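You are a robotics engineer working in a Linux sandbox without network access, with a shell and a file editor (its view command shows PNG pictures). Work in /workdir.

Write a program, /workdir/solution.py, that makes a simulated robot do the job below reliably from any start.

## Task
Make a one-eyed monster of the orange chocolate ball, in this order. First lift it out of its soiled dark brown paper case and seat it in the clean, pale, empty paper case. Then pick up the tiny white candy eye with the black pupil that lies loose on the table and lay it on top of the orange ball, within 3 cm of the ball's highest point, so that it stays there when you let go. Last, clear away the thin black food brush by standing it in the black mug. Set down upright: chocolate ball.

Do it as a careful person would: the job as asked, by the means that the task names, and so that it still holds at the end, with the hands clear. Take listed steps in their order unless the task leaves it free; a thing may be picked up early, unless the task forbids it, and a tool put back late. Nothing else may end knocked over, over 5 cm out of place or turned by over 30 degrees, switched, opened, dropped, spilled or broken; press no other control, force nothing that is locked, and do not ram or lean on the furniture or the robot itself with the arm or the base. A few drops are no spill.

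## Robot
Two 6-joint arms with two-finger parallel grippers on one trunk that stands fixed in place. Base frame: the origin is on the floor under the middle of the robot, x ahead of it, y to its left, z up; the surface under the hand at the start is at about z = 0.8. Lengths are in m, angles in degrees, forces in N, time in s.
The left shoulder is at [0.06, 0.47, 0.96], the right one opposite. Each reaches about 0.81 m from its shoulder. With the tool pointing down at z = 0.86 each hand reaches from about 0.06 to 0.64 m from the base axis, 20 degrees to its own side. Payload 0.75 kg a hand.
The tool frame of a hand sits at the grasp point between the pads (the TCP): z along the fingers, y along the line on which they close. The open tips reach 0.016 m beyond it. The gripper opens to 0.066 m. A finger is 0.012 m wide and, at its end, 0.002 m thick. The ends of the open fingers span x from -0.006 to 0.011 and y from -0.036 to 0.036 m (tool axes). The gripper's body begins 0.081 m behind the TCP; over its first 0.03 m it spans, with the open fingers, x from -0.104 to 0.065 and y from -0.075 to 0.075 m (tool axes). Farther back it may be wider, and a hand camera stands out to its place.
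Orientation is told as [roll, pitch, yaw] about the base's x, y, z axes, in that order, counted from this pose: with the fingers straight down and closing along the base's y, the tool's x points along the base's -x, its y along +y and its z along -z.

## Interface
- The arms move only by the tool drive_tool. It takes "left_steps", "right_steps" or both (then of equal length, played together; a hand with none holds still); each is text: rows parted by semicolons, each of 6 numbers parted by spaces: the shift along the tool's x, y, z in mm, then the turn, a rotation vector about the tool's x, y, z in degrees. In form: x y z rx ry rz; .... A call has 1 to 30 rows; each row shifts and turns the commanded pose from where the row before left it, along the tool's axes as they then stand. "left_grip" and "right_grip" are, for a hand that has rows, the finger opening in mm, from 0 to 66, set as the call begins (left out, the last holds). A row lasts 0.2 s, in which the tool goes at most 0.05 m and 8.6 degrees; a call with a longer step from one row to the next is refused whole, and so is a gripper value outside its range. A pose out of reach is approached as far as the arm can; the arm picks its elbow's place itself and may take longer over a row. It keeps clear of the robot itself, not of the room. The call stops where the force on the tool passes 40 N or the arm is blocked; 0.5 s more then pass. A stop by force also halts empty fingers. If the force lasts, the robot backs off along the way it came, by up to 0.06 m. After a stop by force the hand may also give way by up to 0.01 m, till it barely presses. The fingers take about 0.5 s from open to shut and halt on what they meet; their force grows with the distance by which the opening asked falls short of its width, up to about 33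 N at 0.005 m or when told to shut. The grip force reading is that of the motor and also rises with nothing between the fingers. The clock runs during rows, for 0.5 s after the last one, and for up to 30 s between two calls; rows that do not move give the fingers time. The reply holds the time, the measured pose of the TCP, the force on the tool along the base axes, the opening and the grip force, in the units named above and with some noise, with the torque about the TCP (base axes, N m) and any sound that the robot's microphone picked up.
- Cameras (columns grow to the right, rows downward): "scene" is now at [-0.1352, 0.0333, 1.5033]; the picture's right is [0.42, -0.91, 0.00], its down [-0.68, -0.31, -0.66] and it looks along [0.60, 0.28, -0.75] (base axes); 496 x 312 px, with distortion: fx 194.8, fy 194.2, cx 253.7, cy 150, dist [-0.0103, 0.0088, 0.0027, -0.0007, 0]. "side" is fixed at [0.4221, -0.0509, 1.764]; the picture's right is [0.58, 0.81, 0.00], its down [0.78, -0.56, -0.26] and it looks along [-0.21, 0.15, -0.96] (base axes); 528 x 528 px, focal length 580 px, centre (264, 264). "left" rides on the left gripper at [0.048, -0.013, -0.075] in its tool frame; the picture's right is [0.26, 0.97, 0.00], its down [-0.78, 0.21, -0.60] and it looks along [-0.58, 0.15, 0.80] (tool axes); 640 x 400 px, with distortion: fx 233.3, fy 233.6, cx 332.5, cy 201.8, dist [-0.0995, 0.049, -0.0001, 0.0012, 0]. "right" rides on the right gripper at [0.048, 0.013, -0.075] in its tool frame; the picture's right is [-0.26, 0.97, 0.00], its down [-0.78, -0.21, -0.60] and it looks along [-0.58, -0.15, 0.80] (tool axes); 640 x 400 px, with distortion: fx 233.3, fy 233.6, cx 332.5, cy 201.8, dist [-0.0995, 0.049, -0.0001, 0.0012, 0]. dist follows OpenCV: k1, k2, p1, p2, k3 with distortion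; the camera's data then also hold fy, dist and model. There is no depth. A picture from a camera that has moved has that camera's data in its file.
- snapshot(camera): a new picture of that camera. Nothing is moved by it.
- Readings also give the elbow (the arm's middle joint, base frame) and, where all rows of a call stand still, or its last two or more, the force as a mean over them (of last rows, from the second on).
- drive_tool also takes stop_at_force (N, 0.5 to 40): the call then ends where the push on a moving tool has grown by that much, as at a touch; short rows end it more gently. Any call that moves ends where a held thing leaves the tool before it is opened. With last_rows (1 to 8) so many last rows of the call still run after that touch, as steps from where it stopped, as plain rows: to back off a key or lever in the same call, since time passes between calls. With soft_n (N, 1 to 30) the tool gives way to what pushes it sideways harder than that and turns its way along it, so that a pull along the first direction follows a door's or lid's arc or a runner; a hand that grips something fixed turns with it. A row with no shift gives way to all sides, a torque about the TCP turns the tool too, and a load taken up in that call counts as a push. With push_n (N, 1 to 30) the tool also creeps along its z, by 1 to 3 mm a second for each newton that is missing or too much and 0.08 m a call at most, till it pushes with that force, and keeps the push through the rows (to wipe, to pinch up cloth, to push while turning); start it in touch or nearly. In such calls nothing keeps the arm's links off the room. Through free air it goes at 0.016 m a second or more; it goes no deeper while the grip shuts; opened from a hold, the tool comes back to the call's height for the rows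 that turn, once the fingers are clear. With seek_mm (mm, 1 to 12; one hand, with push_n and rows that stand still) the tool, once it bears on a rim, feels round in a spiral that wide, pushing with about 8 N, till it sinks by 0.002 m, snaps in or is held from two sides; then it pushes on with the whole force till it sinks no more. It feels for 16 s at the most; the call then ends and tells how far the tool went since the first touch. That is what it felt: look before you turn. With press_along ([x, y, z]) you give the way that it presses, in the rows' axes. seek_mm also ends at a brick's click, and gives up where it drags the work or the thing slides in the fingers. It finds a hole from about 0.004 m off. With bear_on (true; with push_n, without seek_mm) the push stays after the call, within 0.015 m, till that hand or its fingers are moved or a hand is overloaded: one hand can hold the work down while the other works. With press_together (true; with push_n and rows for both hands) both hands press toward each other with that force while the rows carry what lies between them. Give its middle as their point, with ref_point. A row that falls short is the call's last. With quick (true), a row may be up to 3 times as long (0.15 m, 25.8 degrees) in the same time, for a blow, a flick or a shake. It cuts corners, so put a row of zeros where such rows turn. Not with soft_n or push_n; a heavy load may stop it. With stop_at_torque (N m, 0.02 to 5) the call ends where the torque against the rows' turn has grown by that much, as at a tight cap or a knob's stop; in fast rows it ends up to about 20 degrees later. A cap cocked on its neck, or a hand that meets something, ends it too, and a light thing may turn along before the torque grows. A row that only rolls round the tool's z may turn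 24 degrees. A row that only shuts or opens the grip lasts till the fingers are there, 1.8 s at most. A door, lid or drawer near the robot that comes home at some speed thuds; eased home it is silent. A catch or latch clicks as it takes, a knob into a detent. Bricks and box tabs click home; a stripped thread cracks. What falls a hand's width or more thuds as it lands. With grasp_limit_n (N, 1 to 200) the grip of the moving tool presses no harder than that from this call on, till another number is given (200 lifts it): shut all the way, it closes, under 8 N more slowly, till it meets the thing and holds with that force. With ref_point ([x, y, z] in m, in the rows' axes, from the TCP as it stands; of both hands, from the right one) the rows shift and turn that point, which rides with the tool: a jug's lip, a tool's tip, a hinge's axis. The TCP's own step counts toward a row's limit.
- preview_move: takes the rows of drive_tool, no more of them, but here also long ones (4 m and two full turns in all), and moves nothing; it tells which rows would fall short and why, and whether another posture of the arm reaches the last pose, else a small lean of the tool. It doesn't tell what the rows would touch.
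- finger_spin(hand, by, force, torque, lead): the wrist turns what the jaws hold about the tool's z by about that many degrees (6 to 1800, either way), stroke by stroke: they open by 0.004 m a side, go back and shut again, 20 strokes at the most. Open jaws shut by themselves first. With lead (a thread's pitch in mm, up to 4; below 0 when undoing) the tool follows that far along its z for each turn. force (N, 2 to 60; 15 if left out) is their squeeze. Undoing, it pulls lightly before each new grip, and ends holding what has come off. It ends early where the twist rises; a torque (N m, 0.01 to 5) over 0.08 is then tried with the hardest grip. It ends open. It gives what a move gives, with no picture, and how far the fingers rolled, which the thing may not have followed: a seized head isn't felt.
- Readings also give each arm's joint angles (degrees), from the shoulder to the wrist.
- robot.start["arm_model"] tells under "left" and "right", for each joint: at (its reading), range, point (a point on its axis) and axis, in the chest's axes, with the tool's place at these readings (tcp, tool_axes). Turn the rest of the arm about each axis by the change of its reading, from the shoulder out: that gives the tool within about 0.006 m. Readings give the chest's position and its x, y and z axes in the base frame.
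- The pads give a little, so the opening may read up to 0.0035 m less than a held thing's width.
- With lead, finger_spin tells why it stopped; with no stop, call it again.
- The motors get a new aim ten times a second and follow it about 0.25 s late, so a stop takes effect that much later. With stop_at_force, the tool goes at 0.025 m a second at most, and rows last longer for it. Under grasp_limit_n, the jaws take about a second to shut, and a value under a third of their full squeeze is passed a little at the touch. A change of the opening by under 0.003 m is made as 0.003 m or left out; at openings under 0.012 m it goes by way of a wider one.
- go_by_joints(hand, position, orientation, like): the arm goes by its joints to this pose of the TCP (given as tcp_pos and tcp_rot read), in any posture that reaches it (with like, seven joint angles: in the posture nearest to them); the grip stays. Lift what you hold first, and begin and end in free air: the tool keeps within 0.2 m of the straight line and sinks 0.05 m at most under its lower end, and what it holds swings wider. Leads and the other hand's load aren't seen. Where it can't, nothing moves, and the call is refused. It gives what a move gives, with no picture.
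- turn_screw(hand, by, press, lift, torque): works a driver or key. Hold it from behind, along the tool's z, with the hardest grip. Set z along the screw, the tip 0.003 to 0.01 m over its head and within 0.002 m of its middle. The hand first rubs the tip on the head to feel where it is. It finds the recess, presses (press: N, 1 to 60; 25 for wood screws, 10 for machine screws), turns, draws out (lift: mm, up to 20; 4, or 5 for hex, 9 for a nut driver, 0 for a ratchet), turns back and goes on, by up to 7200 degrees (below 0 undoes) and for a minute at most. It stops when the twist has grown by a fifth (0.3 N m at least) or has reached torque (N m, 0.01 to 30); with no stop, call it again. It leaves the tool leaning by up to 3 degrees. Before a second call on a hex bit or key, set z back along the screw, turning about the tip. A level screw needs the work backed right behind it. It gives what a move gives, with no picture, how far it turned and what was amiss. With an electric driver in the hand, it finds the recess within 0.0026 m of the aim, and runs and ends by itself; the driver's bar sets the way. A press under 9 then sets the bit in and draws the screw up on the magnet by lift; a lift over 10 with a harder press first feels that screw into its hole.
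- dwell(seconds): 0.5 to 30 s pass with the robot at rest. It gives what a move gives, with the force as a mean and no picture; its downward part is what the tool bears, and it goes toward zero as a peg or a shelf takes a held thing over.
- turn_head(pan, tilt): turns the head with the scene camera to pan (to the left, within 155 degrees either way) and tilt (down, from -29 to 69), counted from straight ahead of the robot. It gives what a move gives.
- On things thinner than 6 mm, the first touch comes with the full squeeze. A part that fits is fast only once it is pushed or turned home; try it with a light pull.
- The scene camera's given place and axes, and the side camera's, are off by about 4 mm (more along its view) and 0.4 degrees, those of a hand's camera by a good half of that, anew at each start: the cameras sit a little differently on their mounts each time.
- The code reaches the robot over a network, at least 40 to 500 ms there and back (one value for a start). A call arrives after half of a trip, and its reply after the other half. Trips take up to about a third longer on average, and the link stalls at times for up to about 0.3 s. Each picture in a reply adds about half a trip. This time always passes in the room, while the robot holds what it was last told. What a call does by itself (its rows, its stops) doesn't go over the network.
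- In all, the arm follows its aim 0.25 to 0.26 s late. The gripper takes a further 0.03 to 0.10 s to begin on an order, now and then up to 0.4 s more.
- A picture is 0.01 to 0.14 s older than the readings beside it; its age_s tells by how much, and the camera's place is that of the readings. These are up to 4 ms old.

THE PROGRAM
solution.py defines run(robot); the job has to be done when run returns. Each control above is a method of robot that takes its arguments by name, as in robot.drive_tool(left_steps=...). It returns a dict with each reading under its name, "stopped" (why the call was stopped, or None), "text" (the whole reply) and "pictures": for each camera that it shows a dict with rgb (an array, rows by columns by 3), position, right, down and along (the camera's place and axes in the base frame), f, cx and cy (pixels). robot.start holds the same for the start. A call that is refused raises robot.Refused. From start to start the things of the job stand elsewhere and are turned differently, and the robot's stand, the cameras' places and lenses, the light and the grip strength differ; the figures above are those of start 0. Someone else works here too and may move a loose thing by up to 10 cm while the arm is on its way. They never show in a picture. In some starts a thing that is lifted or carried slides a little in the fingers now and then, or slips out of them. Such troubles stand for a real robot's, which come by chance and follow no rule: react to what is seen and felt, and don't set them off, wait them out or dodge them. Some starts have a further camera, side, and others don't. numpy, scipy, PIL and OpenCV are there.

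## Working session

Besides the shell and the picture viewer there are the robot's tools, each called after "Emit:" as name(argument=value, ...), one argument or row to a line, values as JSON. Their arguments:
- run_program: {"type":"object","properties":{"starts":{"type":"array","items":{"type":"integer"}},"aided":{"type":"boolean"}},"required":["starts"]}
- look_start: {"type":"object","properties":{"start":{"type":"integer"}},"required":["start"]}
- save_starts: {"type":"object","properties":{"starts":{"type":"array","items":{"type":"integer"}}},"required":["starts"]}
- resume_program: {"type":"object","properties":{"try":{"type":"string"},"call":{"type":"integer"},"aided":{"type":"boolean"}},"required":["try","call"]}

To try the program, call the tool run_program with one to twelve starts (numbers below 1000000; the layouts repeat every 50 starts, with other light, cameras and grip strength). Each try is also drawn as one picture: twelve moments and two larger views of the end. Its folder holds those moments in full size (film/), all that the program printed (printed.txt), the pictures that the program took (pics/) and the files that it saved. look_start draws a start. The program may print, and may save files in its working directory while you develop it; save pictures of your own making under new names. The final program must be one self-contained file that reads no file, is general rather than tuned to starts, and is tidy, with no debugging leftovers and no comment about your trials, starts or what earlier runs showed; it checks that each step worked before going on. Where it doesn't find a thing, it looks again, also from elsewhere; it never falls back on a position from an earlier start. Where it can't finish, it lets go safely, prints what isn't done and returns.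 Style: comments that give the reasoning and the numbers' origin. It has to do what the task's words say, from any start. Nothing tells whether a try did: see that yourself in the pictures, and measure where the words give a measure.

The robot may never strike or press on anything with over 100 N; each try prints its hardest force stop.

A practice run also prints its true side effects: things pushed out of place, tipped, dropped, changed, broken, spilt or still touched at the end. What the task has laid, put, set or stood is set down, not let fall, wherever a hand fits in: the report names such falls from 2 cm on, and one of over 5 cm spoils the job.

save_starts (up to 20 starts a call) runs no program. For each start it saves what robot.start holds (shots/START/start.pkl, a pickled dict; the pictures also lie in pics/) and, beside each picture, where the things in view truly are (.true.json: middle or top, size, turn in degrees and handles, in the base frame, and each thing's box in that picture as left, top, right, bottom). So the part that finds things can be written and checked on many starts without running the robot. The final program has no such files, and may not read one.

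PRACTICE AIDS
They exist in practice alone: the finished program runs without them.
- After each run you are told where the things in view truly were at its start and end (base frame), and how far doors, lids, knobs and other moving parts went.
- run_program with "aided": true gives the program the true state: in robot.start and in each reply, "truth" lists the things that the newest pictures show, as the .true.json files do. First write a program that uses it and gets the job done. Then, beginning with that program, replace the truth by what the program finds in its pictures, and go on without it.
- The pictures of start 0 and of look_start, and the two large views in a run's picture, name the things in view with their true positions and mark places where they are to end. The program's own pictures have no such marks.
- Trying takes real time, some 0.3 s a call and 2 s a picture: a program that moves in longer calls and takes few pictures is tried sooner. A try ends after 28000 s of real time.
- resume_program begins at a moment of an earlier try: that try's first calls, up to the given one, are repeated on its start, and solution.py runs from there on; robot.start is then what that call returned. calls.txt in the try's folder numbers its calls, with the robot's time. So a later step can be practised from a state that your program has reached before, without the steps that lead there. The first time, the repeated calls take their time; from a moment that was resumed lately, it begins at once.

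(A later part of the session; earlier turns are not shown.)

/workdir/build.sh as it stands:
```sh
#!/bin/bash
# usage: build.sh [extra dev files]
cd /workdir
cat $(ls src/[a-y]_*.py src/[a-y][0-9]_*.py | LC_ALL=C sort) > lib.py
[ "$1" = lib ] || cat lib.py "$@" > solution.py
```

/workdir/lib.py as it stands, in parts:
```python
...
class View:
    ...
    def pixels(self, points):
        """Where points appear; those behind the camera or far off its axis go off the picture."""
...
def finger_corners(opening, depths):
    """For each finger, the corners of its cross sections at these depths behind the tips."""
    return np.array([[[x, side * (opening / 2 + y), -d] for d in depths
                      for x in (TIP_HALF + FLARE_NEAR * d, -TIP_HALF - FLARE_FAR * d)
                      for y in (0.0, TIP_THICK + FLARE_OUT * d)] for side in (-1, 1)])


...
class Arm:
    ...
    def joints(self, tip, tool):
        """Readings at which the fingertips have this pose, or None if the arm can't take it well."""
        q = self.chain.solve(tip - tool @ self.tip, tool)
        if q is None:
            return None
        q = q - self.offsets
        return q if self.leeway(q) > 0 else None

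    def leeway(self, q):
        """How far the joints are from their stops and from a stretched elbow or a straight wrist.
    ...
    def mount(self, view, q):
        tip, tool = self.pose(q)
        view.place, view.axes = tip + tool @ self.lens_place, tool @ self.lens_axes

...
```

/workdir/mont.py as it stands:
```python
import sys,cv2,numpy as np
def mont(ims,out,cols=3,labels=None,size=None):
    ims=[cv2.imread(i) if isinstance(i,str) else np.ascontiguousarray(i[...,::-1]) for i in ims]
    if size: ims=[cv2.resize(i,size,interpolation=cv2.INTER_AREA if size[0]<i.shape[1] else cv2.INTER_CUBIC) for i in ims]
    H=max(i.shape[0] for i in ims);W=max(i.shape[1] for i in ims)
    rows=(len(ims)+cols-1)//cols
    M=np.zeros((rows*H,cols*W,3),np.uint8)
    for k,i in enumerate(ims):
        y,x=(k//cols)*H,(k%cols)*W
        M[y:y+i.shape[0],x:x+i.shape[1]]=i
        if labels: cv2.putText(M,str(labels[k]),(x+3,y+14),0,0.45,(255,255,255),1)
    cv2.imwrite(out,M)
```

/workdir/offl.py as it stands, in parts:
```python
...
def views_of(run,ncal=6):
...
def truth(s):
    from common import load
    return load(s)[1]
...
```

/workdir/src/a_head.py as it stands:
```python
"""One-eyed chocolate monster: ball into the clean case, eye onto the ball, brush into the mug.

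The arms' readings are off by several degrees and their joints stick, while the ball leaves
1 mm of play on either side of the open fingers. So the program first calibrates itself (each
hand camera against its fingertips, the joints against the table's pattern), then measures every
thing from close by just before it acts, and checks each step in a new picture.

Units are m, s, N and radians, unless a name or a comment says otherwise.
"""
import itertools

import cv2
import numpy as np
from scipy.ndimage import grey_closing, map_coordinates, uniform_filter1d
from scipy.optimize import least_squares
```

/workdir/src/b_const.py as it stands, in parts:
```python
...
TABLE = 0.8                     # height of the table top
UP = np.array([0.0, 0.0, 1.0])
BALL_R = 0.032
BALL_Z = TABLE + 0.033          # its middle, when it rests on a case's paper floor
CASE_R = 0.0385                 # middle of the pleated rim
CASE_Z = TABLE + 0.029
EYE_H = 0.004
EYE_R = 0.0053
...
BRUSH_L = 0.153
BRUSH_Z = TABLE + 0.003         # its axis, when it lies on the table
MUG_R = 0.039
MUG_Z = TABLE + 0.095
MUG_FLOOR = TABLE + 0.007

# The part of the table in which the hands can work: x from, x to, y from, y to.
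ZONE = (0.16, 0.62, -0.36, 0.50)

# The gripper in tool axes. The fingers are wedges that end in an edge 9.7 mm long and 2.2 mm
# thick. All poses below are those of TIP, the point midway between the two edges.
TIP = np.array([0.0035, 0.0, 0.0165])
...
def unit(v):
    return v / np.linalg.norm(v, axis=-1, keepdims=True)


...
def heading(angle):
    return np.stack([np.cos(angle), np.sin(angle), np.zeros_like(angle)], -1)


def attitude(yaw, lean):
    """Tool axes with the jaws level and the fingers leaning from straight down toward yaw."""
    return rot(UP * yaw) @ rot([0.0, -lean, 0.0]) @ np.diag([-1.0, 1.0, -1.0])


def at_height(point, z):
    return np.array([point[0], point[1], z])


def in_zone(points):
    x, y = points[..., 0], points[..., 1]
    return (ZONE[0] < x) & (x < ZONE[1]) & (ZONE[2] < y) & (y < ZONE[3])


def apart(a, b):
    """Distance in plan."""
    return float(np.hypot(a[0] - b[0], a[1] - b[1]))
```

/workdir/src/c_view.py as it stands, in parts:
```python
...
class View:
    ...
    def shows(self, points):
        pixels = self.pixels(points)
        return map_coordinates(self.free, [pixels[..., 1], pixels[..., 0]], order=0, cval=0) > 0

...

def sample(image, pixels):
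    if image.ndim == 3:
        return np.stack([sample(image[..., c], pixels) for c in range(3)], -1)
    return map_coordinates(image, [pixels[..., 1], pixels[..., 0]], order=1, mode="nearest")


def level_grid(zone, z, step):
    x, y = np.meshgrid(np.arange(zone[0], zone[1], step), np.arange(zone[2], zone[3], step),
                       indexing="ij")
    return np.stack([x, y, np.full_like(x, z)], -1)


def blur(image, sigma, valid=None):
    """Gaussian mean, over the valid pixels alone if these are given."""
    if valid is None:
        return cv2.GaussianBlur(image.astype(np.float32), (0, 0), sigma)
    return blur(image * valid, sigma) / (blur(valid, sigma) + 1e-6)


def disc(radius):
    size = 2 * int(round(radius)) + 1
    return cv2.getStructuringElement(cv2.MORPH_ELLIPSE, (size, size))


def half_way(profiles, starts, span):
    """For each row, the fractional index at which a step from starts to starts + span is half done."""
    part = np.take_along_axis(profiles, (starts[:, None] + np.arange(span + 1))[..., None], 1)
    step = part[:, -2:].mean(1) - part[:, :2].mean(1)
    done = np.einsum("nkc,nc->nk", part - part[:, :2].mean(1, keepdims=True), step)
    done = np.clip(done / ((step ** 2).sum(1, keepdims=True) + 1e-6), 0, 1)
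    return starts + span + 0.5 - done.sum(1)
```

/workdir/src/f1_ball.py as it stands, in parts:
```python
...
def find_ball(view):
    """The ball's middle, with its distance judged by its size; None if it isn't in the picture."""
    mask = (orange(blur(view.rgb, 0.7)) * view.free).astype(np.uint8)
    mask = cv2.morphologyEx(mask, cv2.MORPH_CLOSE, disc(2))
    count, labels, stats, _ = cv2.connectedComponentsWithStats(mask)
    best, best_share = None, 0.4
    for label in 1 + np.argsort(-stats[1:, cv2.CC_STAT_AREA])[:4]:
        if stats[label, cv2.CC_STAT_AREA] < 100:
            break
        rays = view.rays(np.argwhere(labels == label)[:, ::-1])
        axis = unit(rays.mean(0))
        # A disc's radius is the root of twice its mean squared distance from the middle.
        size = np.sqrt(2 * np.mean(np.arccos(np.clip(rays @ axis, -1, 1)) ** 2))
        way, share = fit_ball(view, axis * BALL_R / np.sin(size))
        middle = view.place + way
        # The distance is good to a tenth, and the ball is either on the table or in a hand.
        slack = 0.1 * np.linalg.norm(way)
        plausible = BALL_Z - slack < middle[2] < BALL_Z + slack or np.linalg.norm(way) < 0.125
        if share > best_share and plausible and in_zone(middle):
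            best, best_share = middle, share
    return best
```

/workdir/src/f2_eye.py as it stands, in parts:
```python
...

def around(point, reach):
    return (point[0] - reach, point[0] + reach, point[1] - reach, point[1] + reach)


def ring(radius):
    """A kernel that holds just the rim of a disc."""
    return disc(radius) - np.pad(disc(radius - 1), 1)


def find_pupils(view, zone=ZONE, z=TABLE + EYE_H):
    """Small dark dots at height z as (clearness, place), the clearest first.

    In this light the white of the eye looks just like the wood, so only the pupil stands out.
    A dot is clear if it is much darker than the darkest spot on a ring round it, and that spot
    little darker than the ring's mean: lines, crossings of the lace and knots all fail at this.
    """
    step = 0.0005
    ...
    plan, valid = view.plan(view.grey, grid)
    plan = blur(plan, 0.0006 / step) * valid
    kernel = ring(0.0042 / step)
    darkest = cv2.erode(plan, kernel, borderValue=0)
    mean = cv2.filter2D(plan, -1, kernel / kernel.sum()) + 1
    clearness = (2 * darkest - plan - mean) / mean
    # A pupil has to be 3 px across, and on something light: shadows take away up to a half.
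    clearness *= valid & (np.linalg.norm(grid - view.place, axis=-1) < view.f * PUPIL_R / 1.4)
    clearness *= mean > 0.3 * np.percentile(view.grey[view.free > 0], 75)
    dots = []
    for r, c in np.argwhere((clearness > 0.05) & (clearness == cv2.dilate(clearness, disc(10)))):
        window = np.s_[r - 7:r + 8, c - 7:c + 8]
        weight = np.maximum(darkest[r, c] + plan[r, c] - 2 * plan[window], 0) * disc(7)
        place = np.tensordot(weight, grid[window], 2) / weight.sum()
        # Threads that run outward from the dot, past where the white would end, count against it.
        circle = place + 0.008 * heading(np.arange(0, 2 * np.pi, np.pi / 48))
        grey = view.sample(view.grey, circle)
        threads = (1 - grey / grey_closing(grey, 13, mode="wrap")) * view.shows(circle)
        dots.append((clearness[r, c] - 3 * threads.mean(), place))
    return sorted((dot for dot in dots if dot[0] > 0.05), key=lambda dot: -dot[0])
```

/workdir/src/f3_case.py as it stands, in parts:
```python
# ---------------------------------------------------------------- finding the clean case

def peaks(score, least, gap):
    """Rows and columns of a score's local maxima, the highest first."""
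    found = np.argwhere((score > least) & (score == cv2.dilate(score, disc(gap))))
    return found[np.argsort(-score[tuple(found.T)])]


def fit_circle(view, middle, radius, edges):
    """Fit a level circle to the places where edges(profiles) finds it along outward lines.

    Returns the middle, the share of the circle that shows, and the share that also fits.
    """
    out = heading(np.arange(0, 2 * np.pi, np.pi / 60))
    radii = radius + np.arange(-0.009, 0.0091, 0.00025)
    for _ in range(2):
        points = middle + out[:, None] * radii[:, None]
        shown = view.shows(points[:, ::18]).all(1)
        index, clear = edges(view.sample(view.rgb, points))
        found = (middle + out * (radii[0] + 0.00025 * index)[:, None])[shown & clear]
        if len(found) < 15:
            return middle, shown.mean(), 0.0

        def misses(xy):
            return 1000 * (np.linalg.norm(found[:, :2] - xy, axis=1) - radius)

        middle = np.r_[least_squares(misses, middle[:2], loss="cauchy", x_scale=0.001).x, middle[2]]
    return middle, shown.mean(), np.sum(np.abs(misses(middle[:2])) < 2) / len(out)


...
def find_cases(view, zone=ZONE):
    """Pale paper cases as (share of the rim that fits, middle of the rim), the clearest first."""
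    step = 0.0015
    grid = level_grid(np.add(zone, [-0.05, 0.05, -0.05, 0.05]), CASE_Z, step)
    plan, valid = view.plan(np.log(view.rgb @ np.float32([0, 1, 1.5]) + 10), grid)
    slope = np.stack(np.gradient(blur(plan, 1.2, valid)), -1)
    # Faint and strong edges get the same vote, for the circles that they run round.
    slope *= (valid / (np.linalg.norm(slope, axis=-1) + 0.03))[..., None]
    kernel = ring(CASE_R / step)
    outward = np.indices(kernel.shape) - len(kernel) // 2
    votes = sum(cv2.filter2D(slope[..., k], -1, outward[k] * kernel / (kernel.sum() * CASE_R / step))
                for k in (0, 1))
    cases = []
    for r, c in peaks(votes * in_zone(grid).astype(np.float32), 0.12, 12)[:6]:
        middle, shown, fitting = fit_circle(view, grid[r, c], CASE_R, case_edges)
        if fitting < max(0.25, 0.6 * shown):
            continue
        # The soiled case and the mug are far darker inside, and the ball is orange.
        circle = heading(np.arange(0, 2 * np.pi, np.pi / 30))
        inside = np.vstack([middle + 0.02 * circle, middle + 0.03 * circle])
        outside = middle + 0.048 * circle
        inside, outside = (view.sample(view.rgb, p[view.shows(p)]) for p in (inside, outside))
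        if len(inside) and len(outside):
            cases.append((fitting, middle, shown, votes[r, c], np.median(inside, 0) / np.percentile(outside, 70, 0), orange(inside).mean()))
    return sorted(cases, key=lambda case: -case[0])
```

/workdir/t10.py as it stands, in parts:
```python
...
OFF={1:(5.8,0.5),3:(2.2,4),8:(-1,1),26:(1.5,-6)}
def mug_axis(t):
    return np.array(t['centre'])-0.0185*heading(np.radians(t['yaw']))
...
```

View /workdir/pics/a.png

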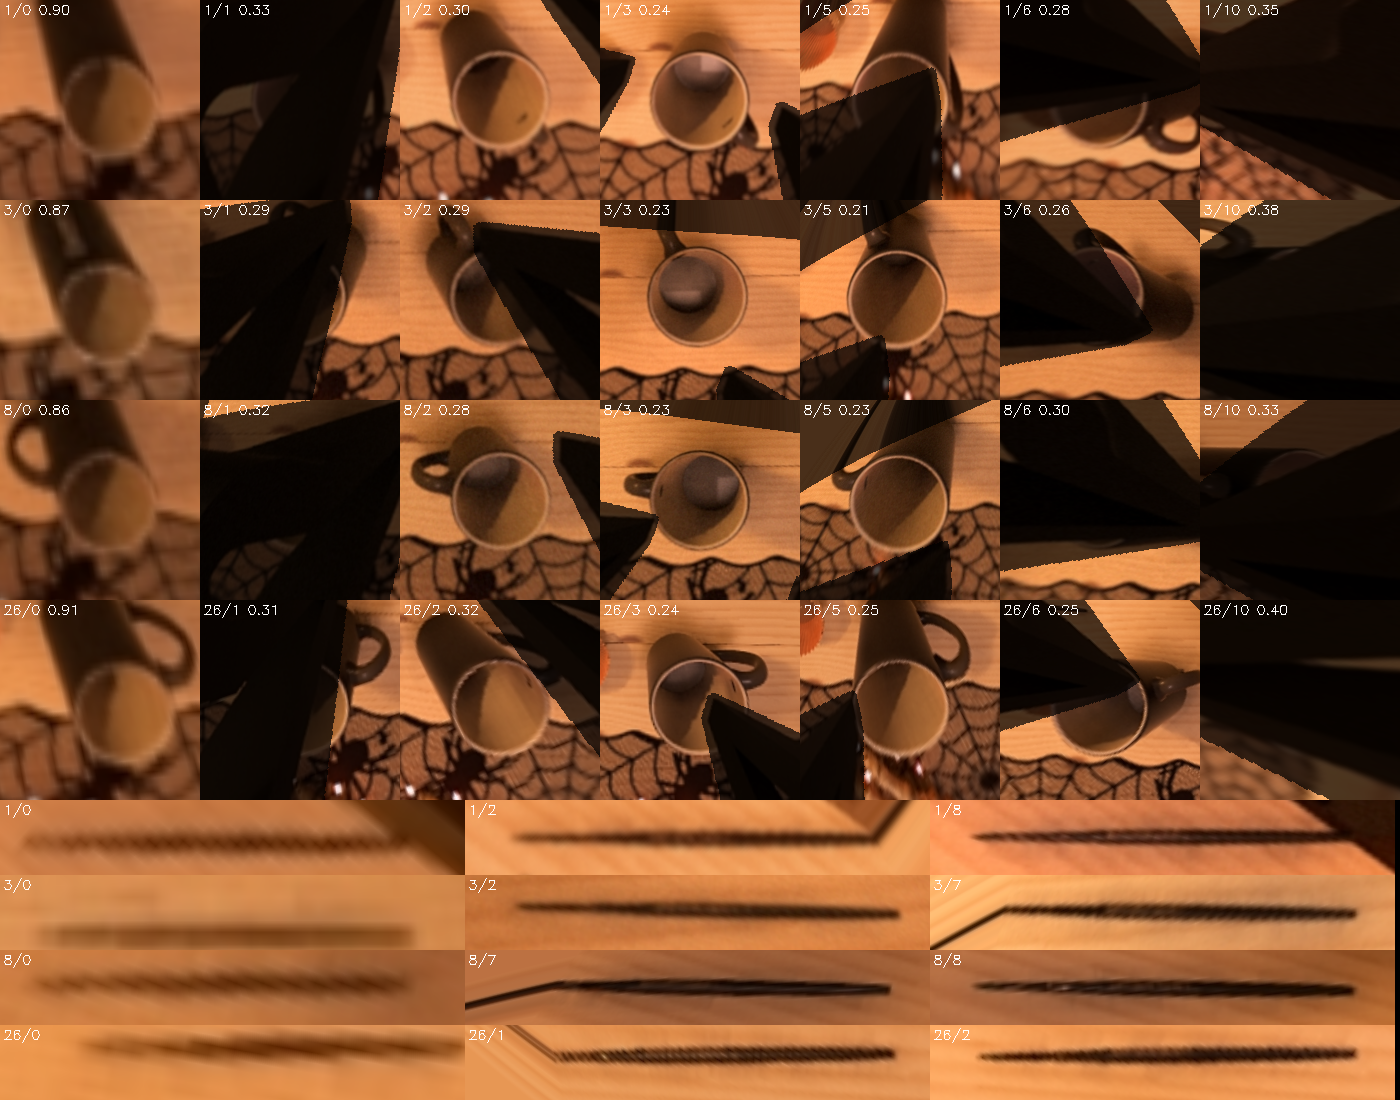

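```bash
cd /workdir && python - <<'E'
s=open('src/f2_eye.py').read()
s=s.replace('''def around(point, reach):
    return (point[0] - reach, point[0] + reach, point[1] - reach, point[1] + reach)


def ring(radius):
    """A kernel that holds just the rim of a disc."""
    return disc(radius) - np.pad(disc(radius - 1), 1)


''','')
s=s.replace("    clearness *= mean > 0.3 * np.percentile(view.grey[view.free > 0], 75)","    clearness *= mean > 0.3 * view.wood()")
s=s.replace('''    for r, c in np.argwhere((clearness > 0.05) & (clearness == cv2.dilate(clearness, disc(10)))):''','''    for r, c in peaks(clearness, 0.14, 10):''')
s=s.replace('''        circle = place + 0.008 * heading(np.arange(0, 2 * np.pi, np.pi / 48))
        grey = view.sample(view.grey, circle)
        threads = (1 - grey / grey_closing(grey, 13, mode="wrap")) * view.shows(circle)
        dots.append((clearness[r, c] - 3 * threads.mean(), place))
    return sorted((dot for dot in dots if dot[0] > 0.05), key=lambda dot: -dot[0])''','''        dots.append((clearness[r, c] - 3 * view.threads(place, 0.008), place))
    return sorted((dot for dot in dots if dot[0] > 0.14), key=lambda dot: -dot[0])''')
open('src/f2_eye.py','w').write(s)

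s=open('src/c_view.py').read()
s=s.replace('''

def sample(image, pixels):''','''
    def wood(self):
        """The grey of the bare table, which fills at least a quarter of any picture of it."""
        return np.percentile(self.grey[self.free > 0], 80)

    def threads(self, middle, radius):
        """The share of a level circle's light that is lost to dark lines under 6 mm wide."""
        points = middle + radius * circle(int(2 * np.pi * radius / 0.0005))
        grey, shown = self.sample(self.grey, points), self.shows(points)
        return np.sum(shown * (1 - grey / grey_closing(grey, 13, mode="wrap"))) / max(shown.sum(), 1)


def sample(image, pixels):''')
s=s.replace('''def half_way(''','''def ring(radius):
    """A kernel that holds just the rim of a disc."""
    return disc(radius) - np.pad(disc(radius - 1), 1)


def peaks(score, least, gap):
    """Rows and columns of a score's local maxima, the highest first."""
    found = np.argwhere((score > least) & (score == cv2.dilate(score, disc(gap))))
    return found[np.argsort(-score[tuple(found.T)])]


def half_way(''')
open('src/c_view.py','w').write(s)

s=open('src/b_const.py').read()
s=s.replace('''def attitude(''','''def circle(count):
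    return heading(np.arange(count) * 2 * np.pi / count)


def attitude(''')
s=s.replace('''def in_zone(''','''def around(point, reach):
    """The part of the zone near a point."""
    return (max(point[0] - reach, ZONE[0]), min(point[0] + reach, ZONE[1]),
            max(point[1] - reach, ZONE[2]), min(point[1] + reach, ZONE[3]))


def in_zone(''')
open('src/b_const.py','w').write(s)

s=open('src/f3_case.py').read()
a=s.index("def peaks");b=s.index("def fit_circle")
s=s[:a]+s[b:]
s=s.replace("finding the clean case","finding the clean case and the mug")
s=s.replace("out = heading(np.arange(0, 2 * np.pi, np.pi / 60))","out = circle(120)")
a=s.index("        # The soiled case and the mug are")
s=s[:a]+'''        inside, outside = middle + np.vstack([0.02 * circle(60), 0.03 * circle(60)]), middle + 0.048 * circle(60)
        inside, outside = (view.sample(view.rgb, part[view.shows(part)]) for part in (inside, outside))
        if not len(inside) or not len(outside):
            continue
        # The paper keeps about 0.45 of the table's green and 0.35 of its blue. The soiled case
        # and the mug are far darker, the ball has no blue, and the lace is full of threads.
        _, green, blue = np.median(inside, 0) / np.percentile(outside, 70, 0)
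        if 0.27 < green < 0.7 and blue > 0.17 and view.threads(middle, 0.025) < 0.07:
            cases.append((fitting, middle))
    return sorted(cases, key=lambda case: -case[0])


def rim_edges(profiles):
    """The mug's rim is a pale line, lighter than what lies 3 mm to either side."""
    light = np.log(profiles @ [0.0, 1.0, 1.5] + 10)
    ridge = light[:, 12:-12] - np.maximum(light[:, :-24], light[:, 24:])
    return 12 + ridge.argmax(1), ridge.max(1) > 0.08


def find_mugs(view, zone=ZONE):
    """Dark mugs with a pale rim, as (share of the rim that fits, its middle), the clearest first."""
    step = 0.001
    grid = level_grid(np.add(zone, [-0.05, 0.05, -0.05, 0.05]), MUG_Z, step)
    plan, valid = view.plan(np.log(view.rgb @ np.float32([0, 1, 1.5]) + 10), grid)
    ridge = cv2.morphologyEx(blur(plan, 0.8), cv2.MORPH_TOPHAT, disc(0.004 / step))
    kernel = ring(RIM_R / step)
    votes = cv2.filter2D(np.minimum(ridge / 0.2, 1) * valid, -1, kernel / kernel.sum())
    mugs = []
    for r, c in peaks(votes * in_zone(grid).astype(np.float32), 0.25, 15)[:8]:
        middle, shown, fitting = fit_circle(view, grid[r, c], RIM_R, rim_edges)
        body = np.vstack([at_height(middle, z) + 0.025 * circle(12) for z in (TABLE + 0.02, TABLE + 0.05)])
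        body = view.sample(view.grey, body[view.shows(body)])
        if (fitting > max(0.3, 0.55 * shown) and len(body) and np.median(body) < 0.45 * view.wood()
                and view.threads(middle, 0.025) < 0.07):
            mugs.append((fitting, middle))
    return sorted(mugs, key=lambda mug: -mug[0])


def handle_places(mug, views):
    """Where the mug's handle may be: all round, but where some view shows the table instead."""
    arc = np.array([[0.06, 0.076], [0.072, 0.055], [0.064, 0.035]])     # from the axis, above the table
    points = at_height(mug, TABLE) + circle(36)[:, None] * arc[:, :1] + UP * arc[:, 1:]
    empty = np.zeros(36, bool)
    for view in views:
        # The handle is 12 mm wide and each point may be 4 mm off, so take the darkest nearby.
        near = points[:, :, None] + 0.004 * np.vstack([np.eye(3), -np.eye(3)])
        light = (view.sample(view.grey, near) > 0.5 * view.wood()) & view.shows(near)
        empty |= light.all(2).any(1)
    return mug + 0.061 * circle(36)[~empty]


'''
open('src/f3_case.py','w').write(s)
s=open('src/b_const.py').read()
s=s.replace("MUG_R = 0.039\n","MUG_R = 0.039\nRIM_R = 0.0372                  # middle of its pale rim\n")
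open('src/b_const.py','w').write(s)
E
cat > src/f4_brush.py <<'E'
# ---------------------------------------------------------------- finding the brush

def trace_brush(view, point, way):
    """Follow a dark line on the table from a point on it, both ways.

    Returns (length seen, [bristle end, handle end]), or None if it can't be the brush.
    """
    along, across = np.arange(-0.17, 0.17, 0.001), np.arange(-0.009, 0.0091, 0.0005)
    for reach in (0.025, 0.06, 0.17):
        side = np.cross(UP, way)
        strip = point + along[:, None, None] * way + across[:, None] * side
        grey = uniform_filter1d(view.sample(view.grey, strip), 3, axis=0)
        ground = np.minimum(grey[:, :5].mean(1), grey[:, -5:].mean(1))
        open_table = view.shows(strip[:, ::18]).all(1) & (ground > 0.3 * view.wood())
        dark = np.maximum(0.92 - grey / ground[:, None], 0)
        width = dark.sum(1) * 0.5   # mm of black: 4 at the brush's waist, 1 at its point
        runs = label(binary_closing(open_table & (width > 0.7), np.ones(7)))[0]
        run = np.nonzero(runs == np.bincount(runs[150:190], np.minimum(runs[150:190], 1)).argmax())[0]
        fit = run[(np.abs(along[run]) < reach) & open_table[run] & (width[run] > 0.7)]
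        if len(fit) < 20:
            return None
        centres = dark[fit] ** 2 @ across / (dark[fit] ** 2).sum(1)
        line = least_squares(lambda x: 1000 * (x[0] + x[1] * along[fit] - centres), [0, 0],
                             loss="cauchy", f_scale=0.5)
        point, way = point + side * line.x[0], unit(way + side * line.x[1])
    length, waist = along[run[-1]] - along[run[0]], np.percentile(width[run], 75)
    if not (0.045 < length < BRUSH_L + 0.015 and 2.2 < waist < 7 and np.median(np.abs(line.fun)) < 0.5):
        return None
    # An end is the brush's own if bare table follows it; else it is hidden or over the edge.
    own = [open_table[max(run[0] - 6, 0):run[0]].all(), open_table[run[-1]:run[-1] + 6].all()]
    if not any(own) or (all(own) and length < BRUSH_L - 0.025):
        return None
    middle = np.mean(np.array([along[run[0]] + BRUSH_L / 2, along[run[-1]] - BRUSH_L / 2])[own])
    # Near the bristles it has half the width of its waist, near the other end three quarters.
    stout = np.where(own, [width[run[8:25]].mean() / waist, width[run[-25:-8]].mean() / waist], 0.62)
    ends = point + np.outer(middle + np.array([-0.5, 0.5]) * BRUSH_L, way)
    return length, ends[np.argsort(stout)]


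def find_brushes(view, zone=ZONE):
    """Thin, straight, black things on the table as (length seen, both ends), the longest first."""
    step = 0.002
    grid = level_grid(zone, BRUSH_Z, step)
    plan, valid = view.plan(blur(view.grey, 1.0), grid)
    plan, cells = plan * valid, np.indices(plan.shape).astype(np.float32)
    best, ways = np.zeros_like(plan), np.zeros(plan.shape + (3,))
    for way in circle(72)[:36]:
        # A line is darker than the table 8 mm to both sides of it, over 44 mm of its length.
        shift = np.float32([-way[1], way[0]])[:, None, None] * 0.008 / step
        ground = np.minimum(*(cv2.remap(plan, *(cells + sign * shift)[::-1], cv2.INTER_LINEAR)
                              for sign in (-1, 1)))
        dark = np.clip(1 - plan / (ground + 1), -0.3, 1) * valid * (ground > 0.3 * view.wood())
        kernel = cv2.line(np.zeros((23, 23), np.float32), np.int32(11.5 - 11 * way[1::-1]),
                          np.int32(11.5 + 11 * way[1::-1]), 1)
        score = cv2.filter2D(dark, -1, kernel / kernel.sum())
        ways[score > best], best = way, np.maximum(score, best)
    traced = [trace_brush(view, grid[r, c], ways[r, c]) for r, c in peaks(best, 0.3, 15)[:6]]
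    return sorted(filter(None, traced), key=lambda brush: -brush[0])


E
sed -i 's/^from scipy.ndimage.*/from scipy.ndimage import binary_closing, grey_closing, label, map_coordinates, uniform_filter1d/' src/a_head.py
sed -i 's/for label in 1 + np.argsort/for blob in 1 + np.argsort/; s/stats\[label,/stats[blob,/; s/labels == label/labels == blob/; s/count, labels, stats, _/_, labels, stats, _/; s/\baround\b/turns/g' src/f1_ball.py
cat > t11.py <<'E'
from offl import *
from t10 import mug_axis,OFF
import time
for s in [1,3,8,26]:
    V,arms,start=views_of(f'006_start{s}')
    TT=truth(s);o=np.r_[OFF[s],0]/1000;M=mug_axis(TT['mug'])+o; C=np.array(TT['paper case']['centre'])+o
    b=TT['food brush']; c=np.array(b['centre'])+o; d=heading(np.radians(b['yaw'])); E=np.array([c-d*.0765,c+d*.0765])
    for i,v in enumerate(V):
        if i in (15,16,26,27,21,22): continue
        out=[]
        t=time.time(); D=find_mugs(v); t1=time.time()-t
        for f,m in D: out.append('mug %.2f %s'%(f,((m-M)[:2]*1000).round()))
        vis=v.shows(at_height(M,MUG_Z)+0.04*circle(60)).mean()
        if not D and vis>0.4: out.append('MUGMISS %.2f'%vis)
        for f,m in find_cases(v):
            if apart(m,C)>0.008: out.append('FALSECASE %.2f %s'%(f,((m-C)[:2]*1000).round()))
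        t=time.time(); D=find_brushes(v); t2=time.time()-t
        for l,e in D[:1]+[x for x in D[1:] if apart(x[1].mean(0),c)>.01]: out.append('brush %.3f %s'%(l,((e-E)[:,:2].ravel()*1000).round()))
        vis=v.shows(np.linspace(*E,30)).mean()
        if not D and vis>0.4: out.append('BRUSHMISS %.2f'%vis)
        if out: print(s,i,' | '.join(out))
    h=handle_places(at_height(M,MUG_Z),V[:13])-M
    print('handle',TT['mug']['yaw'],np.degrees(np.arctan2(h[:,1],h[:,0])).round())
print(t1,t2)
E
python t11.py
```

```text
1 0 mug 0.72 [7. 6.] | brush 0.108 [-106. -225.  -17. -253.]
1 2 mug 0.90 [-0. -0.] | brush 0.136 [-3. -5. -3. -5.]
1 3 mug 0.75 [ 0. -1.] | brush 0.054 [-2. -4. -2. -4.]
1 4 mug 0.58 [-0.  0.]
1 5 MUGMISS 0.58 | brush 0.076 [298. 181. 235. 281.] | brush 0.055 [ 207. -224.  265.   51.]
1 7 BRUSHMISS 0.60
1 8 brush 0.135 [-2. -2. -2. -2.] | brush 0.067 [161.   7. 278. -18.]
1 9 brush 0.121 [ 328. -292.  268. -128.]
1 10 FALSECASE 0.33 [-37. 100.]
1 11 brush 0.061 [175. -86. 393. 120.] | brush 0.056 [336. -27. 271.  95.]
1 17 FALSECASE 0.27 [ -9. -38.]
1 18 FALSECASE 0.45 [110. 143.] | brush 0.072 [114.  59. 336. 111.] | brush 0.051 [140. -34. 284. 233.]
1 19 FALSECASE 0.48 [107. 115.]
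1 23 brush 0.063 [ 93. -32. 334.  97.]
1 24 brush 0.063 [244. -28. 179.  93.]
handle 43.0 []
3 0 mug 0.60 [12.  4.] | BRUSHMISS 1.00
3 1 brush 0.066 [-2. -4.  2. -4.]
3 2 MUGMISS 0.52 | brush 0.151 [-2. -5.  1. -5.]
3 3 mug 0.88 [-3. -2.] | brush 0.109 [181. 122. 248. 145.] | brush 0.071 [118.  54. 240. 135.]
3 4 brush 0.072 [118.  54. 240. 134.]
3 5 mug 0.91 [-1. -3.] | brush 0.069 [326. -55. 177. 169.]
3 7 brush 0.138 [-1. -1.  0. -1.] | brush 0.113 [ 148. -250.  283. -135.] | brush 0.057 [ 361. -425.  199. -237.]
3 8 FALSECASE 0.27 [-12. -13.] | brush 0.150 [-1. -2.  1. -2.]
3 9 brush 0.046 [ 361. -426.  200. -235.]
3 12 FALSECASE 0.36 [  27. -186.]
3 18 brush 0.108 [180. 123. 247. 145.]
3 19 brush 0.067 [-0. -7.  1. -7.]
3 20 BRUSHMISS 0.50
3 23 FALSECASE 0.41 [ 210. -110.] | brush 0.062 [164.   3. 184.   6.]
3 25 brush 0.045 [-1. -3.  3. -3.]
handle -156.0 []
8 0 mug 0.70 [3. 5.] | BRUSHMISS 1.00
8 1 brush 0.050 [109. 159. 291. 367.]
8 2 mug 0.91 [1. 0.] | brush 0.073 [-2. -4.  1. -5.]
8 3 mug 0.70 [ 0. -1.] | brush 0.047 [150. -46. 247. 244.]
8 4 MUGMISS 0.42 | brush 0.068 [ 218. -236.  228.   61.]
8 5 mug 0.77 [ 2. -1.] | brush 0.084 [310. -85. 273. 192.] | brush 0.057 [218. 355. 229. 352.]
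8 7 brush 0.128 [-1.  0.  1. -0.] | brush 0.113 [ 151. -347.  340. -159.]
8 8 brush 0.150 [-1. -1.  1. -2.] | brush 0.140 [ 191. -173.  342. -134.] | brush 0.058 [157. -78. 244. -77.]
8 9 brush 0.053 [ 364. -432.  258. -248.]
8 10 brush 0.054 [ 163. -191.  357.  -20.]
8 12 brush 0.053 [-2.  0.  0. -0.]
8 18 brush 0.110 [186. 115. 307. 131.]
8 20 brush 0.136 [ 189. -169.  340. -130.]
handle -98.0 []
26 0 mug 0.59 [10. 18.] | FALSECASE 0.76 [ 8. 17.] | BRUSHMISS 1.00
26 1 FALSECASE 0.35 [149. 134.] | brush 0.106 [170. 310. 298. 216.] | brush 0.102 [163. 401. 301. 228.]
26 2 mug 0.75 [ 5. -0.] | brush 0.149 [2. 3. 4. 2.] | brush 0.067 [117.  90. 257. -61.] | brush 0.049 [160.  85. 206.  73.]
26 3 mug 0.69 [ 5. -1.] | brush 0.112 [2. 1. 4. 1.] | brush 0.049 [160.  84. 206.  72.]
26 4 brush 0.067 [118.  90. 258. -60.]
26 5 mug 0.74 [ 6. -0.] | brush 0.072 [ 181.  129.  197. -173.]
26 6 MUGMISS 0.62
26 8 BRUSHMISS 0.70
26 9 brush 0.095 [ 155. -215.  290. -329.]
26 10 brush 0.117 [ 346. -177.  185. -287.] | brush 0.113 [ 306. -177.  144. -367.]
26 12 brush 0.082 [ 346. -168.  184. -358.]
26 13 brush 0.143 [ 313. -158.  193. -200.] | brush 0.056 [ 165. -148.  198. -154.]
26 14 brush 0.066 [ 159. -214.  294. -329.]
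26 18 MUGMISS 0.47 | FALSECASE 0.38 [  35. -135.] | brush 0.062 [113.  91. 253. -60.]
26 20 brush 0.061 [264.  93.  98. -61.]
handle 108.0 []
0.11886072158813477 0.2510201930999756
```

```bash
cd /workdir && cat > t12.py <<'E'
from offl import *
from t10 import mug_axis,OFF
src=open('src/f4_brush.py').read().replace("    return length, ends[np.argsort(stout)]","""    l,r=grey[run,:5].mean(1),grey[run,-5:].mean(1)
    sd=np.stack([grey[run,2],grey[run,-3]]); thr=np.mean(1-sd/grey_closing(sd,(1,9)))
    return length, ends[np.argsort(stout)], np.array([waist,np.percentile(np.abs(line.fun),85),np.median(np.abs(np.log(l/r))),np.median(ground[run])/view.wood(),thr*10,np.percentile(np.abs(np.diff(width[run][::4])),90),sum(own),*stout])""")
exec(src)
R=[]
for s in [1,3,8,26]:
    V,arms,start=views_of(f'006_start{s}')
    TT=truth(s);o=np.r_[OFF[s],0]/1000
    b=TT['food brush']; c=np.array(b['centre'])+o
    for i,v in enumerate(V):
        if i in (0,15,16,26,27,21,22): continue
        seen=[]
        for l,e,f in find_brushes(v):
            if any(apart(e.mean(0),x)<.01 for x in seen): continue
            seen.append(e.mean(0)); R.append((apart(e.mean(0),c)<.012,s,i,round(l,3),f))
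    M=mug_axis(TT['mug'])+o; v=V[{1:6,3:2,8:2,26:5}[s]]; im=v.rgb.astype(np.uint8).copy()
    arc = np.array([[0.06, 0.076], [0.072, 0.055], [0.064, 0.035]])
    for p in v.pixels(at_height(M,TABLE)+heading(np.radians(TT['mug']['yaw']))*arc[:,:1]+UP*arc[:,1:]): cv2.circle(im,p.astype(int),1,(0,255,0),-1)
    u=v.pixels(M).astype(int); globals()['im%d'%s]=np.pad(im,((100,100),(100,100),(0,0)))[u[1]+10:u[1]+190,u[0]+10:u[0]+190]
mont([im1,im3,im8,im26],'pics/a.png',4,size=(360,360))
R.sort(key=lambda r:r[0])
for r in R[:-16:2]+R[-16:]: print(int(r[0]),*r[1:])
E
python t12.py
```

```text
0 1 5 0.076 [5.94 0.29 0.56 0.42 0.18 1.23 1.   0.72 0.62]
0 1 8 0.067 [2.79 2.19 0.32 0.71 0.28 2.11 1.   1.02 0.62]
0 1 11 0.061 [2.6  1.11 0.06 0.62 0.61 2.63 1.   0.5  0.62]
0 1 18 0.072 [2.48 0.18 0.05 0.61 0.84 3.48 1.   0.63 0.62]
0 1 23 0.063 [2.58 0.21 0.04 0.62 0.84 2.97 1.   0.62 0.62]
0 3 3 0.109 [2.32 0.41 0.02 0.63 0.54 2.03 1.   0.72 0.62]
0 3 4 0.072 [2.47 0.2  0.05 0.56 0.79 3.24 1.   0.63 0.62]
0 3 7 0.113 [2.52 0.41 0.05 0.57 0.77 2.82 1.   0.7  0.62]
0 3 9 0.046 [2.82 1.23 0.46 0.62 0.36 1.37 1.   0.62 0.77]
0 3 23 0.062 [3.08 1.75 0.45 0.64 0.36 2.28 1.   0.85 0.62]
0 8 3 0.047 [5.09 2.03 0.45 0.64 0.18 2.58 1.   0.62 0.86]
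0 8 5 0.084 [2.2  0.54 0.05 0.66 0.56 2.08 1.   0.62 1.16]
0 8 7 0.113 [2.5  0.31 0.05 0.54 0.78 2.37 1.   0.62 0.73]
0 8 8 0.058 [2.6  2.76 0.5  0.61 0.41 0.84 1.   0.95 0.62]
0 8 10 0.054 [2.26 0.6  0.12 0.6  0.99 2.82 1.   0.62 0.85]
0 8 20 0.136 [2.31 0.35 0.06 0.48 0.34 1.75 1.   0.72 0.62]
0 26 1 0.102 [2.42 0.46 0.05 0.57 0.74 2.73 1.   0.67 0.62]
0 26 2 0.049 [5.3  3.19 0.45 0.61 0.36 1.55 1.   0.62 0.89]
0 26 4 0.067 [2.93 0.22 0.06 0.56 0.98 3.26 1.   0.62 0.69]
0 26 9 0.095 [2.34 0.19 0.02 0.66 0.49 2.2  1.   0.62 0.68]
0 26 10 0.113 [2.49 0.33 0.05 0.65 0.69 2.15 1.   0.62 0.6 ]
0 26 13 0.143 [2.42 0.34 0.04 0.69 0.72 4.04 2.   0.6  0.82]
0 26 14 0.066 [2.66 0.31 0.05 0.67 0.92 2.43 1.   0.62 0.65]
0 26 20 0.061 [3.16 0.2  0.06 0.59 1.02 2.69 1.   0.62 0.59]
1 1 2 0.136 [3.19 0.12 0.06 0.96 0.09 0.51 1.   0.62 0.48]
1 1 3 0.054 [2.77 0.09 0.03 1.   0.08 0.39 1.   0.62 0.59]
1 1 8 0.135 [3.5  0.2  0.05 0.75 0.12 0.38 1.   0.62 0.49]
1 3 1 0.066 [2.67 0.15 0.05 0.98 0.05 0.35 1.   0.62 0.58]
1 3 2 0.151 [3.21 0.12 0.03 0.95 0.04 0.28 2.   0.81 0.55]
1 3 7 0.138 [3.68 0.09 0.04 0.83 0.03 0.39 1.   0.8  0.62]
1 3 8 0.15 [3.32 0.16 0.04 0.82 0.03 0.35 2.   0.91 0.48]
1 3 19 0.067 [4.24 0.13 0.07 0.81 0.03 0.48 1.   0.79 0.62]
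1 3 25 0.045 [4.63 0.08 0.08 0.92 0.04 0.6  1.   0.96 0.62]
1 8 2 0.073 [3.15 0.12 0.02 1.04 0.05 0.42 1.   0.62 0.57]
1 8 7 0.128 [3.66 0.2  0.04 0.64 0.04 0.31 1.   0.82 0.62]
1 8 8 0.15 [3.69 0.19 0.06 0.66 0.04 0.41 2.   0.85 0.49]
1 8 12 0.053 [4.51 0.14 0.18 0.65 0.05 0.4  1.   0.87 0.62]
1 26 2 0.149 [3.63 0.25 0.03 0.94 0.03 0.43 2.   0.58 0.81]
1 26 3 0.112 [3.83 0.22 0.04 0.88 0.02 0.36 1.   0.62 0.88]
1 26 9 0.066 [2.98 0.15 0.05 0.76 0.01 0.52 1.   0.71 0.62]
```

View /workdir/pics/a.png

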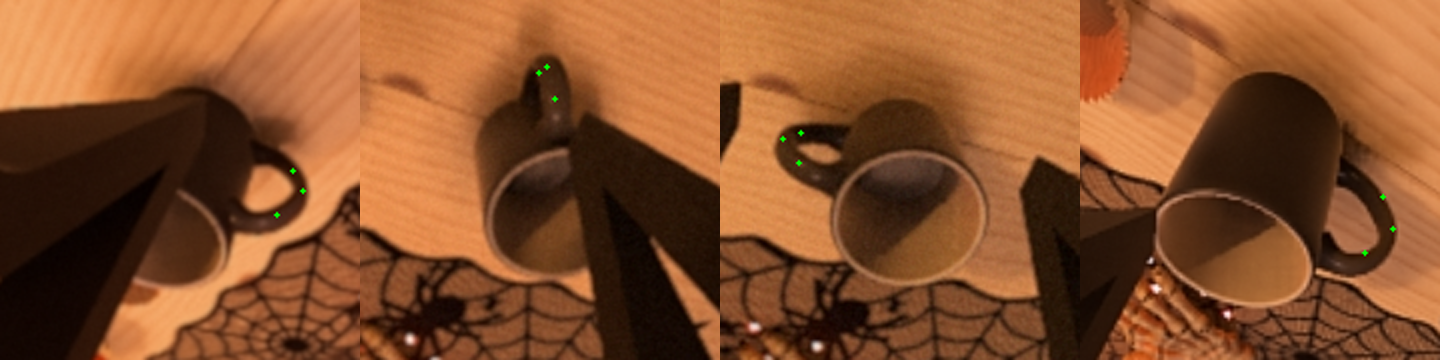

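```bash
cd /workdir && python - <<'E'
s=open('src/f4_brush.py').read()
s=s.replace('''    if not (0.045 < length < BRUSH_L + 0.015 and 2.2 < waist < 7 and np.median(np.abs(line.fun)) < 0.5):
        return None
''','''    # The lace's threads are thinner, bent, and swell by 2 mm wherever others cross them.
    swell = np.percentile(np.abs(np.diff(width[run[::4]])), 85)
    if not (0.045 < length < BRUSH_L + 0.015 and 2.4 < waist < 7 and swell < 0.8
            and np.percentile(np.abs(line.fun), 80) < 0.6):
        return None
''').replace("width[run[-25:-8]].mean() / waist], 0.62)","width[run[-25:-8]].mean() / waist], 0.7)").replace("at the other end three quarters","x").replace("near the other end three quarters","near the other end over 0.8 of it")
open('src/f4_brush.py','w').write(s)
s=open('src/f3_case.py').read()
s=s.replace('''        _, green, blue = np.median(inside, 0) / np.percentile(outside, 70, 0)
        if 0.27 < green < 0.7 and blue > 0.17 and view.threads(middle, 0.025) < 0.07:''','''        red, green, blue = np.median(inside, 0) / np.percentile(outside, 70, 0)
        if 0.27 < green < 0.7 and 0.17 < blue < 0.9 * red and view.threads(middle, 0.025) < 0.07:''')
s=s.replace('''def handle_places(mug, views):
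    """Where the mug's handle may be: all round, but where some view shows the table instead."""''','''def handle_places(mug, view):
    """Which of 36 directions the mug's handle may lie in: all but those where the table shows."""''')
a=s.index("    empty = np.zeros(36, bool)")
s=s[:a]+'''    # The handle is 10 mm thick and each point may be 4 mm off, so look all round it.
    near = points[:, :, None] + 0.004 * np.vstack([np.eye(3), -np.eye(3)])
    light = (view.sample(view.grey, near) > 0.55 * view.wood()) & view.shows(near)
    return ~light.all(2).any(1)


'''
open('src/f3_case.py','w').write(s)
E
cat > src/g_room.py <<'E'
# ---------------------------------------------------------------- keeping clear

def hand_points(opening):
    """Points on the gripper's skin, from its tips in tool axes, at most 25 mm apart."""
    fingers = finger_corners(opening, (0.0, 0.006, 0.013, 0.022, 0.035, 0.055, 0.08)).reshape(-1, 3)
    # The body's stated box, continued back to the wrist, and the camera that stands out from it.
    box = itertools.product(np.linspace(-0.104, 0.065, 8), np.linspace(-0.075, 0.075, 7),
                            (-0.081, -0.105, -0.13, -0.155))
    camera = itertools.product((0.048, 0.065), (-0.035, 0.0, 0.035), (-0.068,))
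    return np.vstack([fingers, np.array(list(box) + list(camera)) - TIP])


class Room:
    """Where the things were last seen, and how near a hand comes to them."""

    def __init__(self):
        self.at = {}                        # by name: a middle, or the two ends of the brush
        self.handle = np.ones(36, bool)     # the directions in which the mug's handle may lie

    def posts(self, without):
        """The things as upright cylinders: x, y, radius, top."""
        shapes = {"ball": (BALL_R, BALL_Z + BALL_R), "soiled case": (CASE_R + 0.001, CASE_Z),
                  "clean case": (CASE_R + 0.001, CASE_Z), "mug": (MUG_R, MUG_Z),
                  "eye": (EYE_R, TABLE + EYE_H), "brush": (0.004, TABLE + 0.007)}
        posts = []
        for name, place in self.at.items():
            if name not in without:
                spots = np.linspace(*place, 24) if name == "brush" else [place]
                posts += [(*spot[:2], *shapes[name]) for spot in spots]
        if "mug" in self.at:
            posts += [(*spot[:2], 0.018, MUG_Z - 0.01)
                      for spot in self.at["mug"] + 0.06 * circle(36)[self.handle]]
        return np.array(posts).reshape(-1, 4)

    def clearance(self, tip, tool, points, without=()):
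        """The least gap between these points of a hand and the room, less what they may be off.

        That is 2 mm at the fingertips and grows by 3 degrees' worth with the distance from them.
        The last 15 mm of the fingers may come down on the table.
        """
        far = np.linalg.norm(points * [1, 0, 1], axis=1)
        x, y, z = (tip + points @ tool.T).T
        gaps = np.minimum(np.where(far > 0.015, z - TABLE, 1),
                          np.maximum(BACK_X - x, z - BACK_Z))
        posts = self.posts(without)
        if len(posts):
            aside = np.hypot(x[:, None] - posts[:, 0], y[:, None] - posts[:, 1]) - posts[:, 2]
            gaps = np.minimum(gaps, np.maximum(aside, z[:, None] - posts[:, 3]).min(1))
        return (gaps - 0.002 - 0.05 * far).min()

    def merit(self, arm, poses, points, without=()):
        """How well an arm can take all these poses: below 0 not at all, 1 with room to spare.

        Enough to spare is 8 mm from the things and 8 degrees from the joints' limits.
        """
        merit = 1.0
        for tip, tool in poses:
            q = arm.joints(tip, tool)
            if q is None:
                return -9.0
            merit = min(merit, arm.leeway(q) / np.radians(8),
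                        self.clearance(tip, tool, points, without) / 0.008)
        return merit


E
python - <<'E'
s=open('/workdir/src/b_const.py').read()
s=s.replace('''ZONE = (0.16, 0.62, -0.36, 0.50)
''','''ZONE = (0.16, 0.62, -0.36, 0.50)
BACK_X, BACK_Z = 0.645, 0.96    # behind it stand the decorations, the nearest candle this high
''')
open('/workdir/src/b_const.py','w').write(s)
E
cat > t13.py <<'E'
from offl import *
V,arms,start=views_of('006_start3')
SURVEY=[(0.30,0.30,1.00,0,-12),(0.33,0.10,1.00,5,-8),(0.41,0.16,0.98,-20,0),(0.42,0.08,0.97,-50,25),(0.36,0.22,0.96,10,25),(0.46,0.30,0.97,-65,5)]
exec(open('surv.py').read()) if os.path.exists('surv.py') else None
g=level_grid((0.14,0.62,-0.32,0.48),TABLE,0.004)
out=[]
for z,m in [(TABLE,0.012),(CASE_Z,0.04),(MUG_Z,0.04)]:
  best=np.zeros(g.shape[:2]);cnt=np.zeros(g.shape[:2])
  for h,a in arms.items():
    a.offsets[:]=0
    v=[v for v in V if v.cam==h][0]
    for x,y,zz,yaw,lean in SURVEY:
        q=a.joints(np.array([x,a.sign*y+0.05,zz]),attitude(np.radians(yaw*a.sign),np.radians(lean)))
        if q is None: print('no',h,x,y); continue
        v.q=q;a.mount(v,q)
        G=g+[0,0,z-TABLE]
        vis=v.shows(G[:,:,None]+m*circle(12)).mean(2)
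        d=np.linalg.norm(G-v.place,axis=-1)
        if z==TABLE: best=np.maximum(best,(vis==1)*np.clip((0.45-d)/0.2,0,1))
        else: best=np.maximum(best,vis*(d<0.45))
  im=cv2.applyColorMap((best*255).astype(np.uint8),cv2.COLORMAP_JET)[...,::-1].copy()
  im=cv2.resize(im,None,fx=3,fy=3,interpolation=0)
  for s in range(40):
    T=truth(s); n={TABLE:'candy eye',CASE_Z:'paper case',MUG_Z:'mug'}[z]
    if n in T: c=T[n]['centre']; cv2.circle(im,(int((c[1]+.32)/.004*3),int((c[0]-.14)/.004*3)),2,(255,255,255),-1)
  out.append(im)
mont(out,'pics/a.png',3)
E
python t13.py
```

```text
(no output)
```

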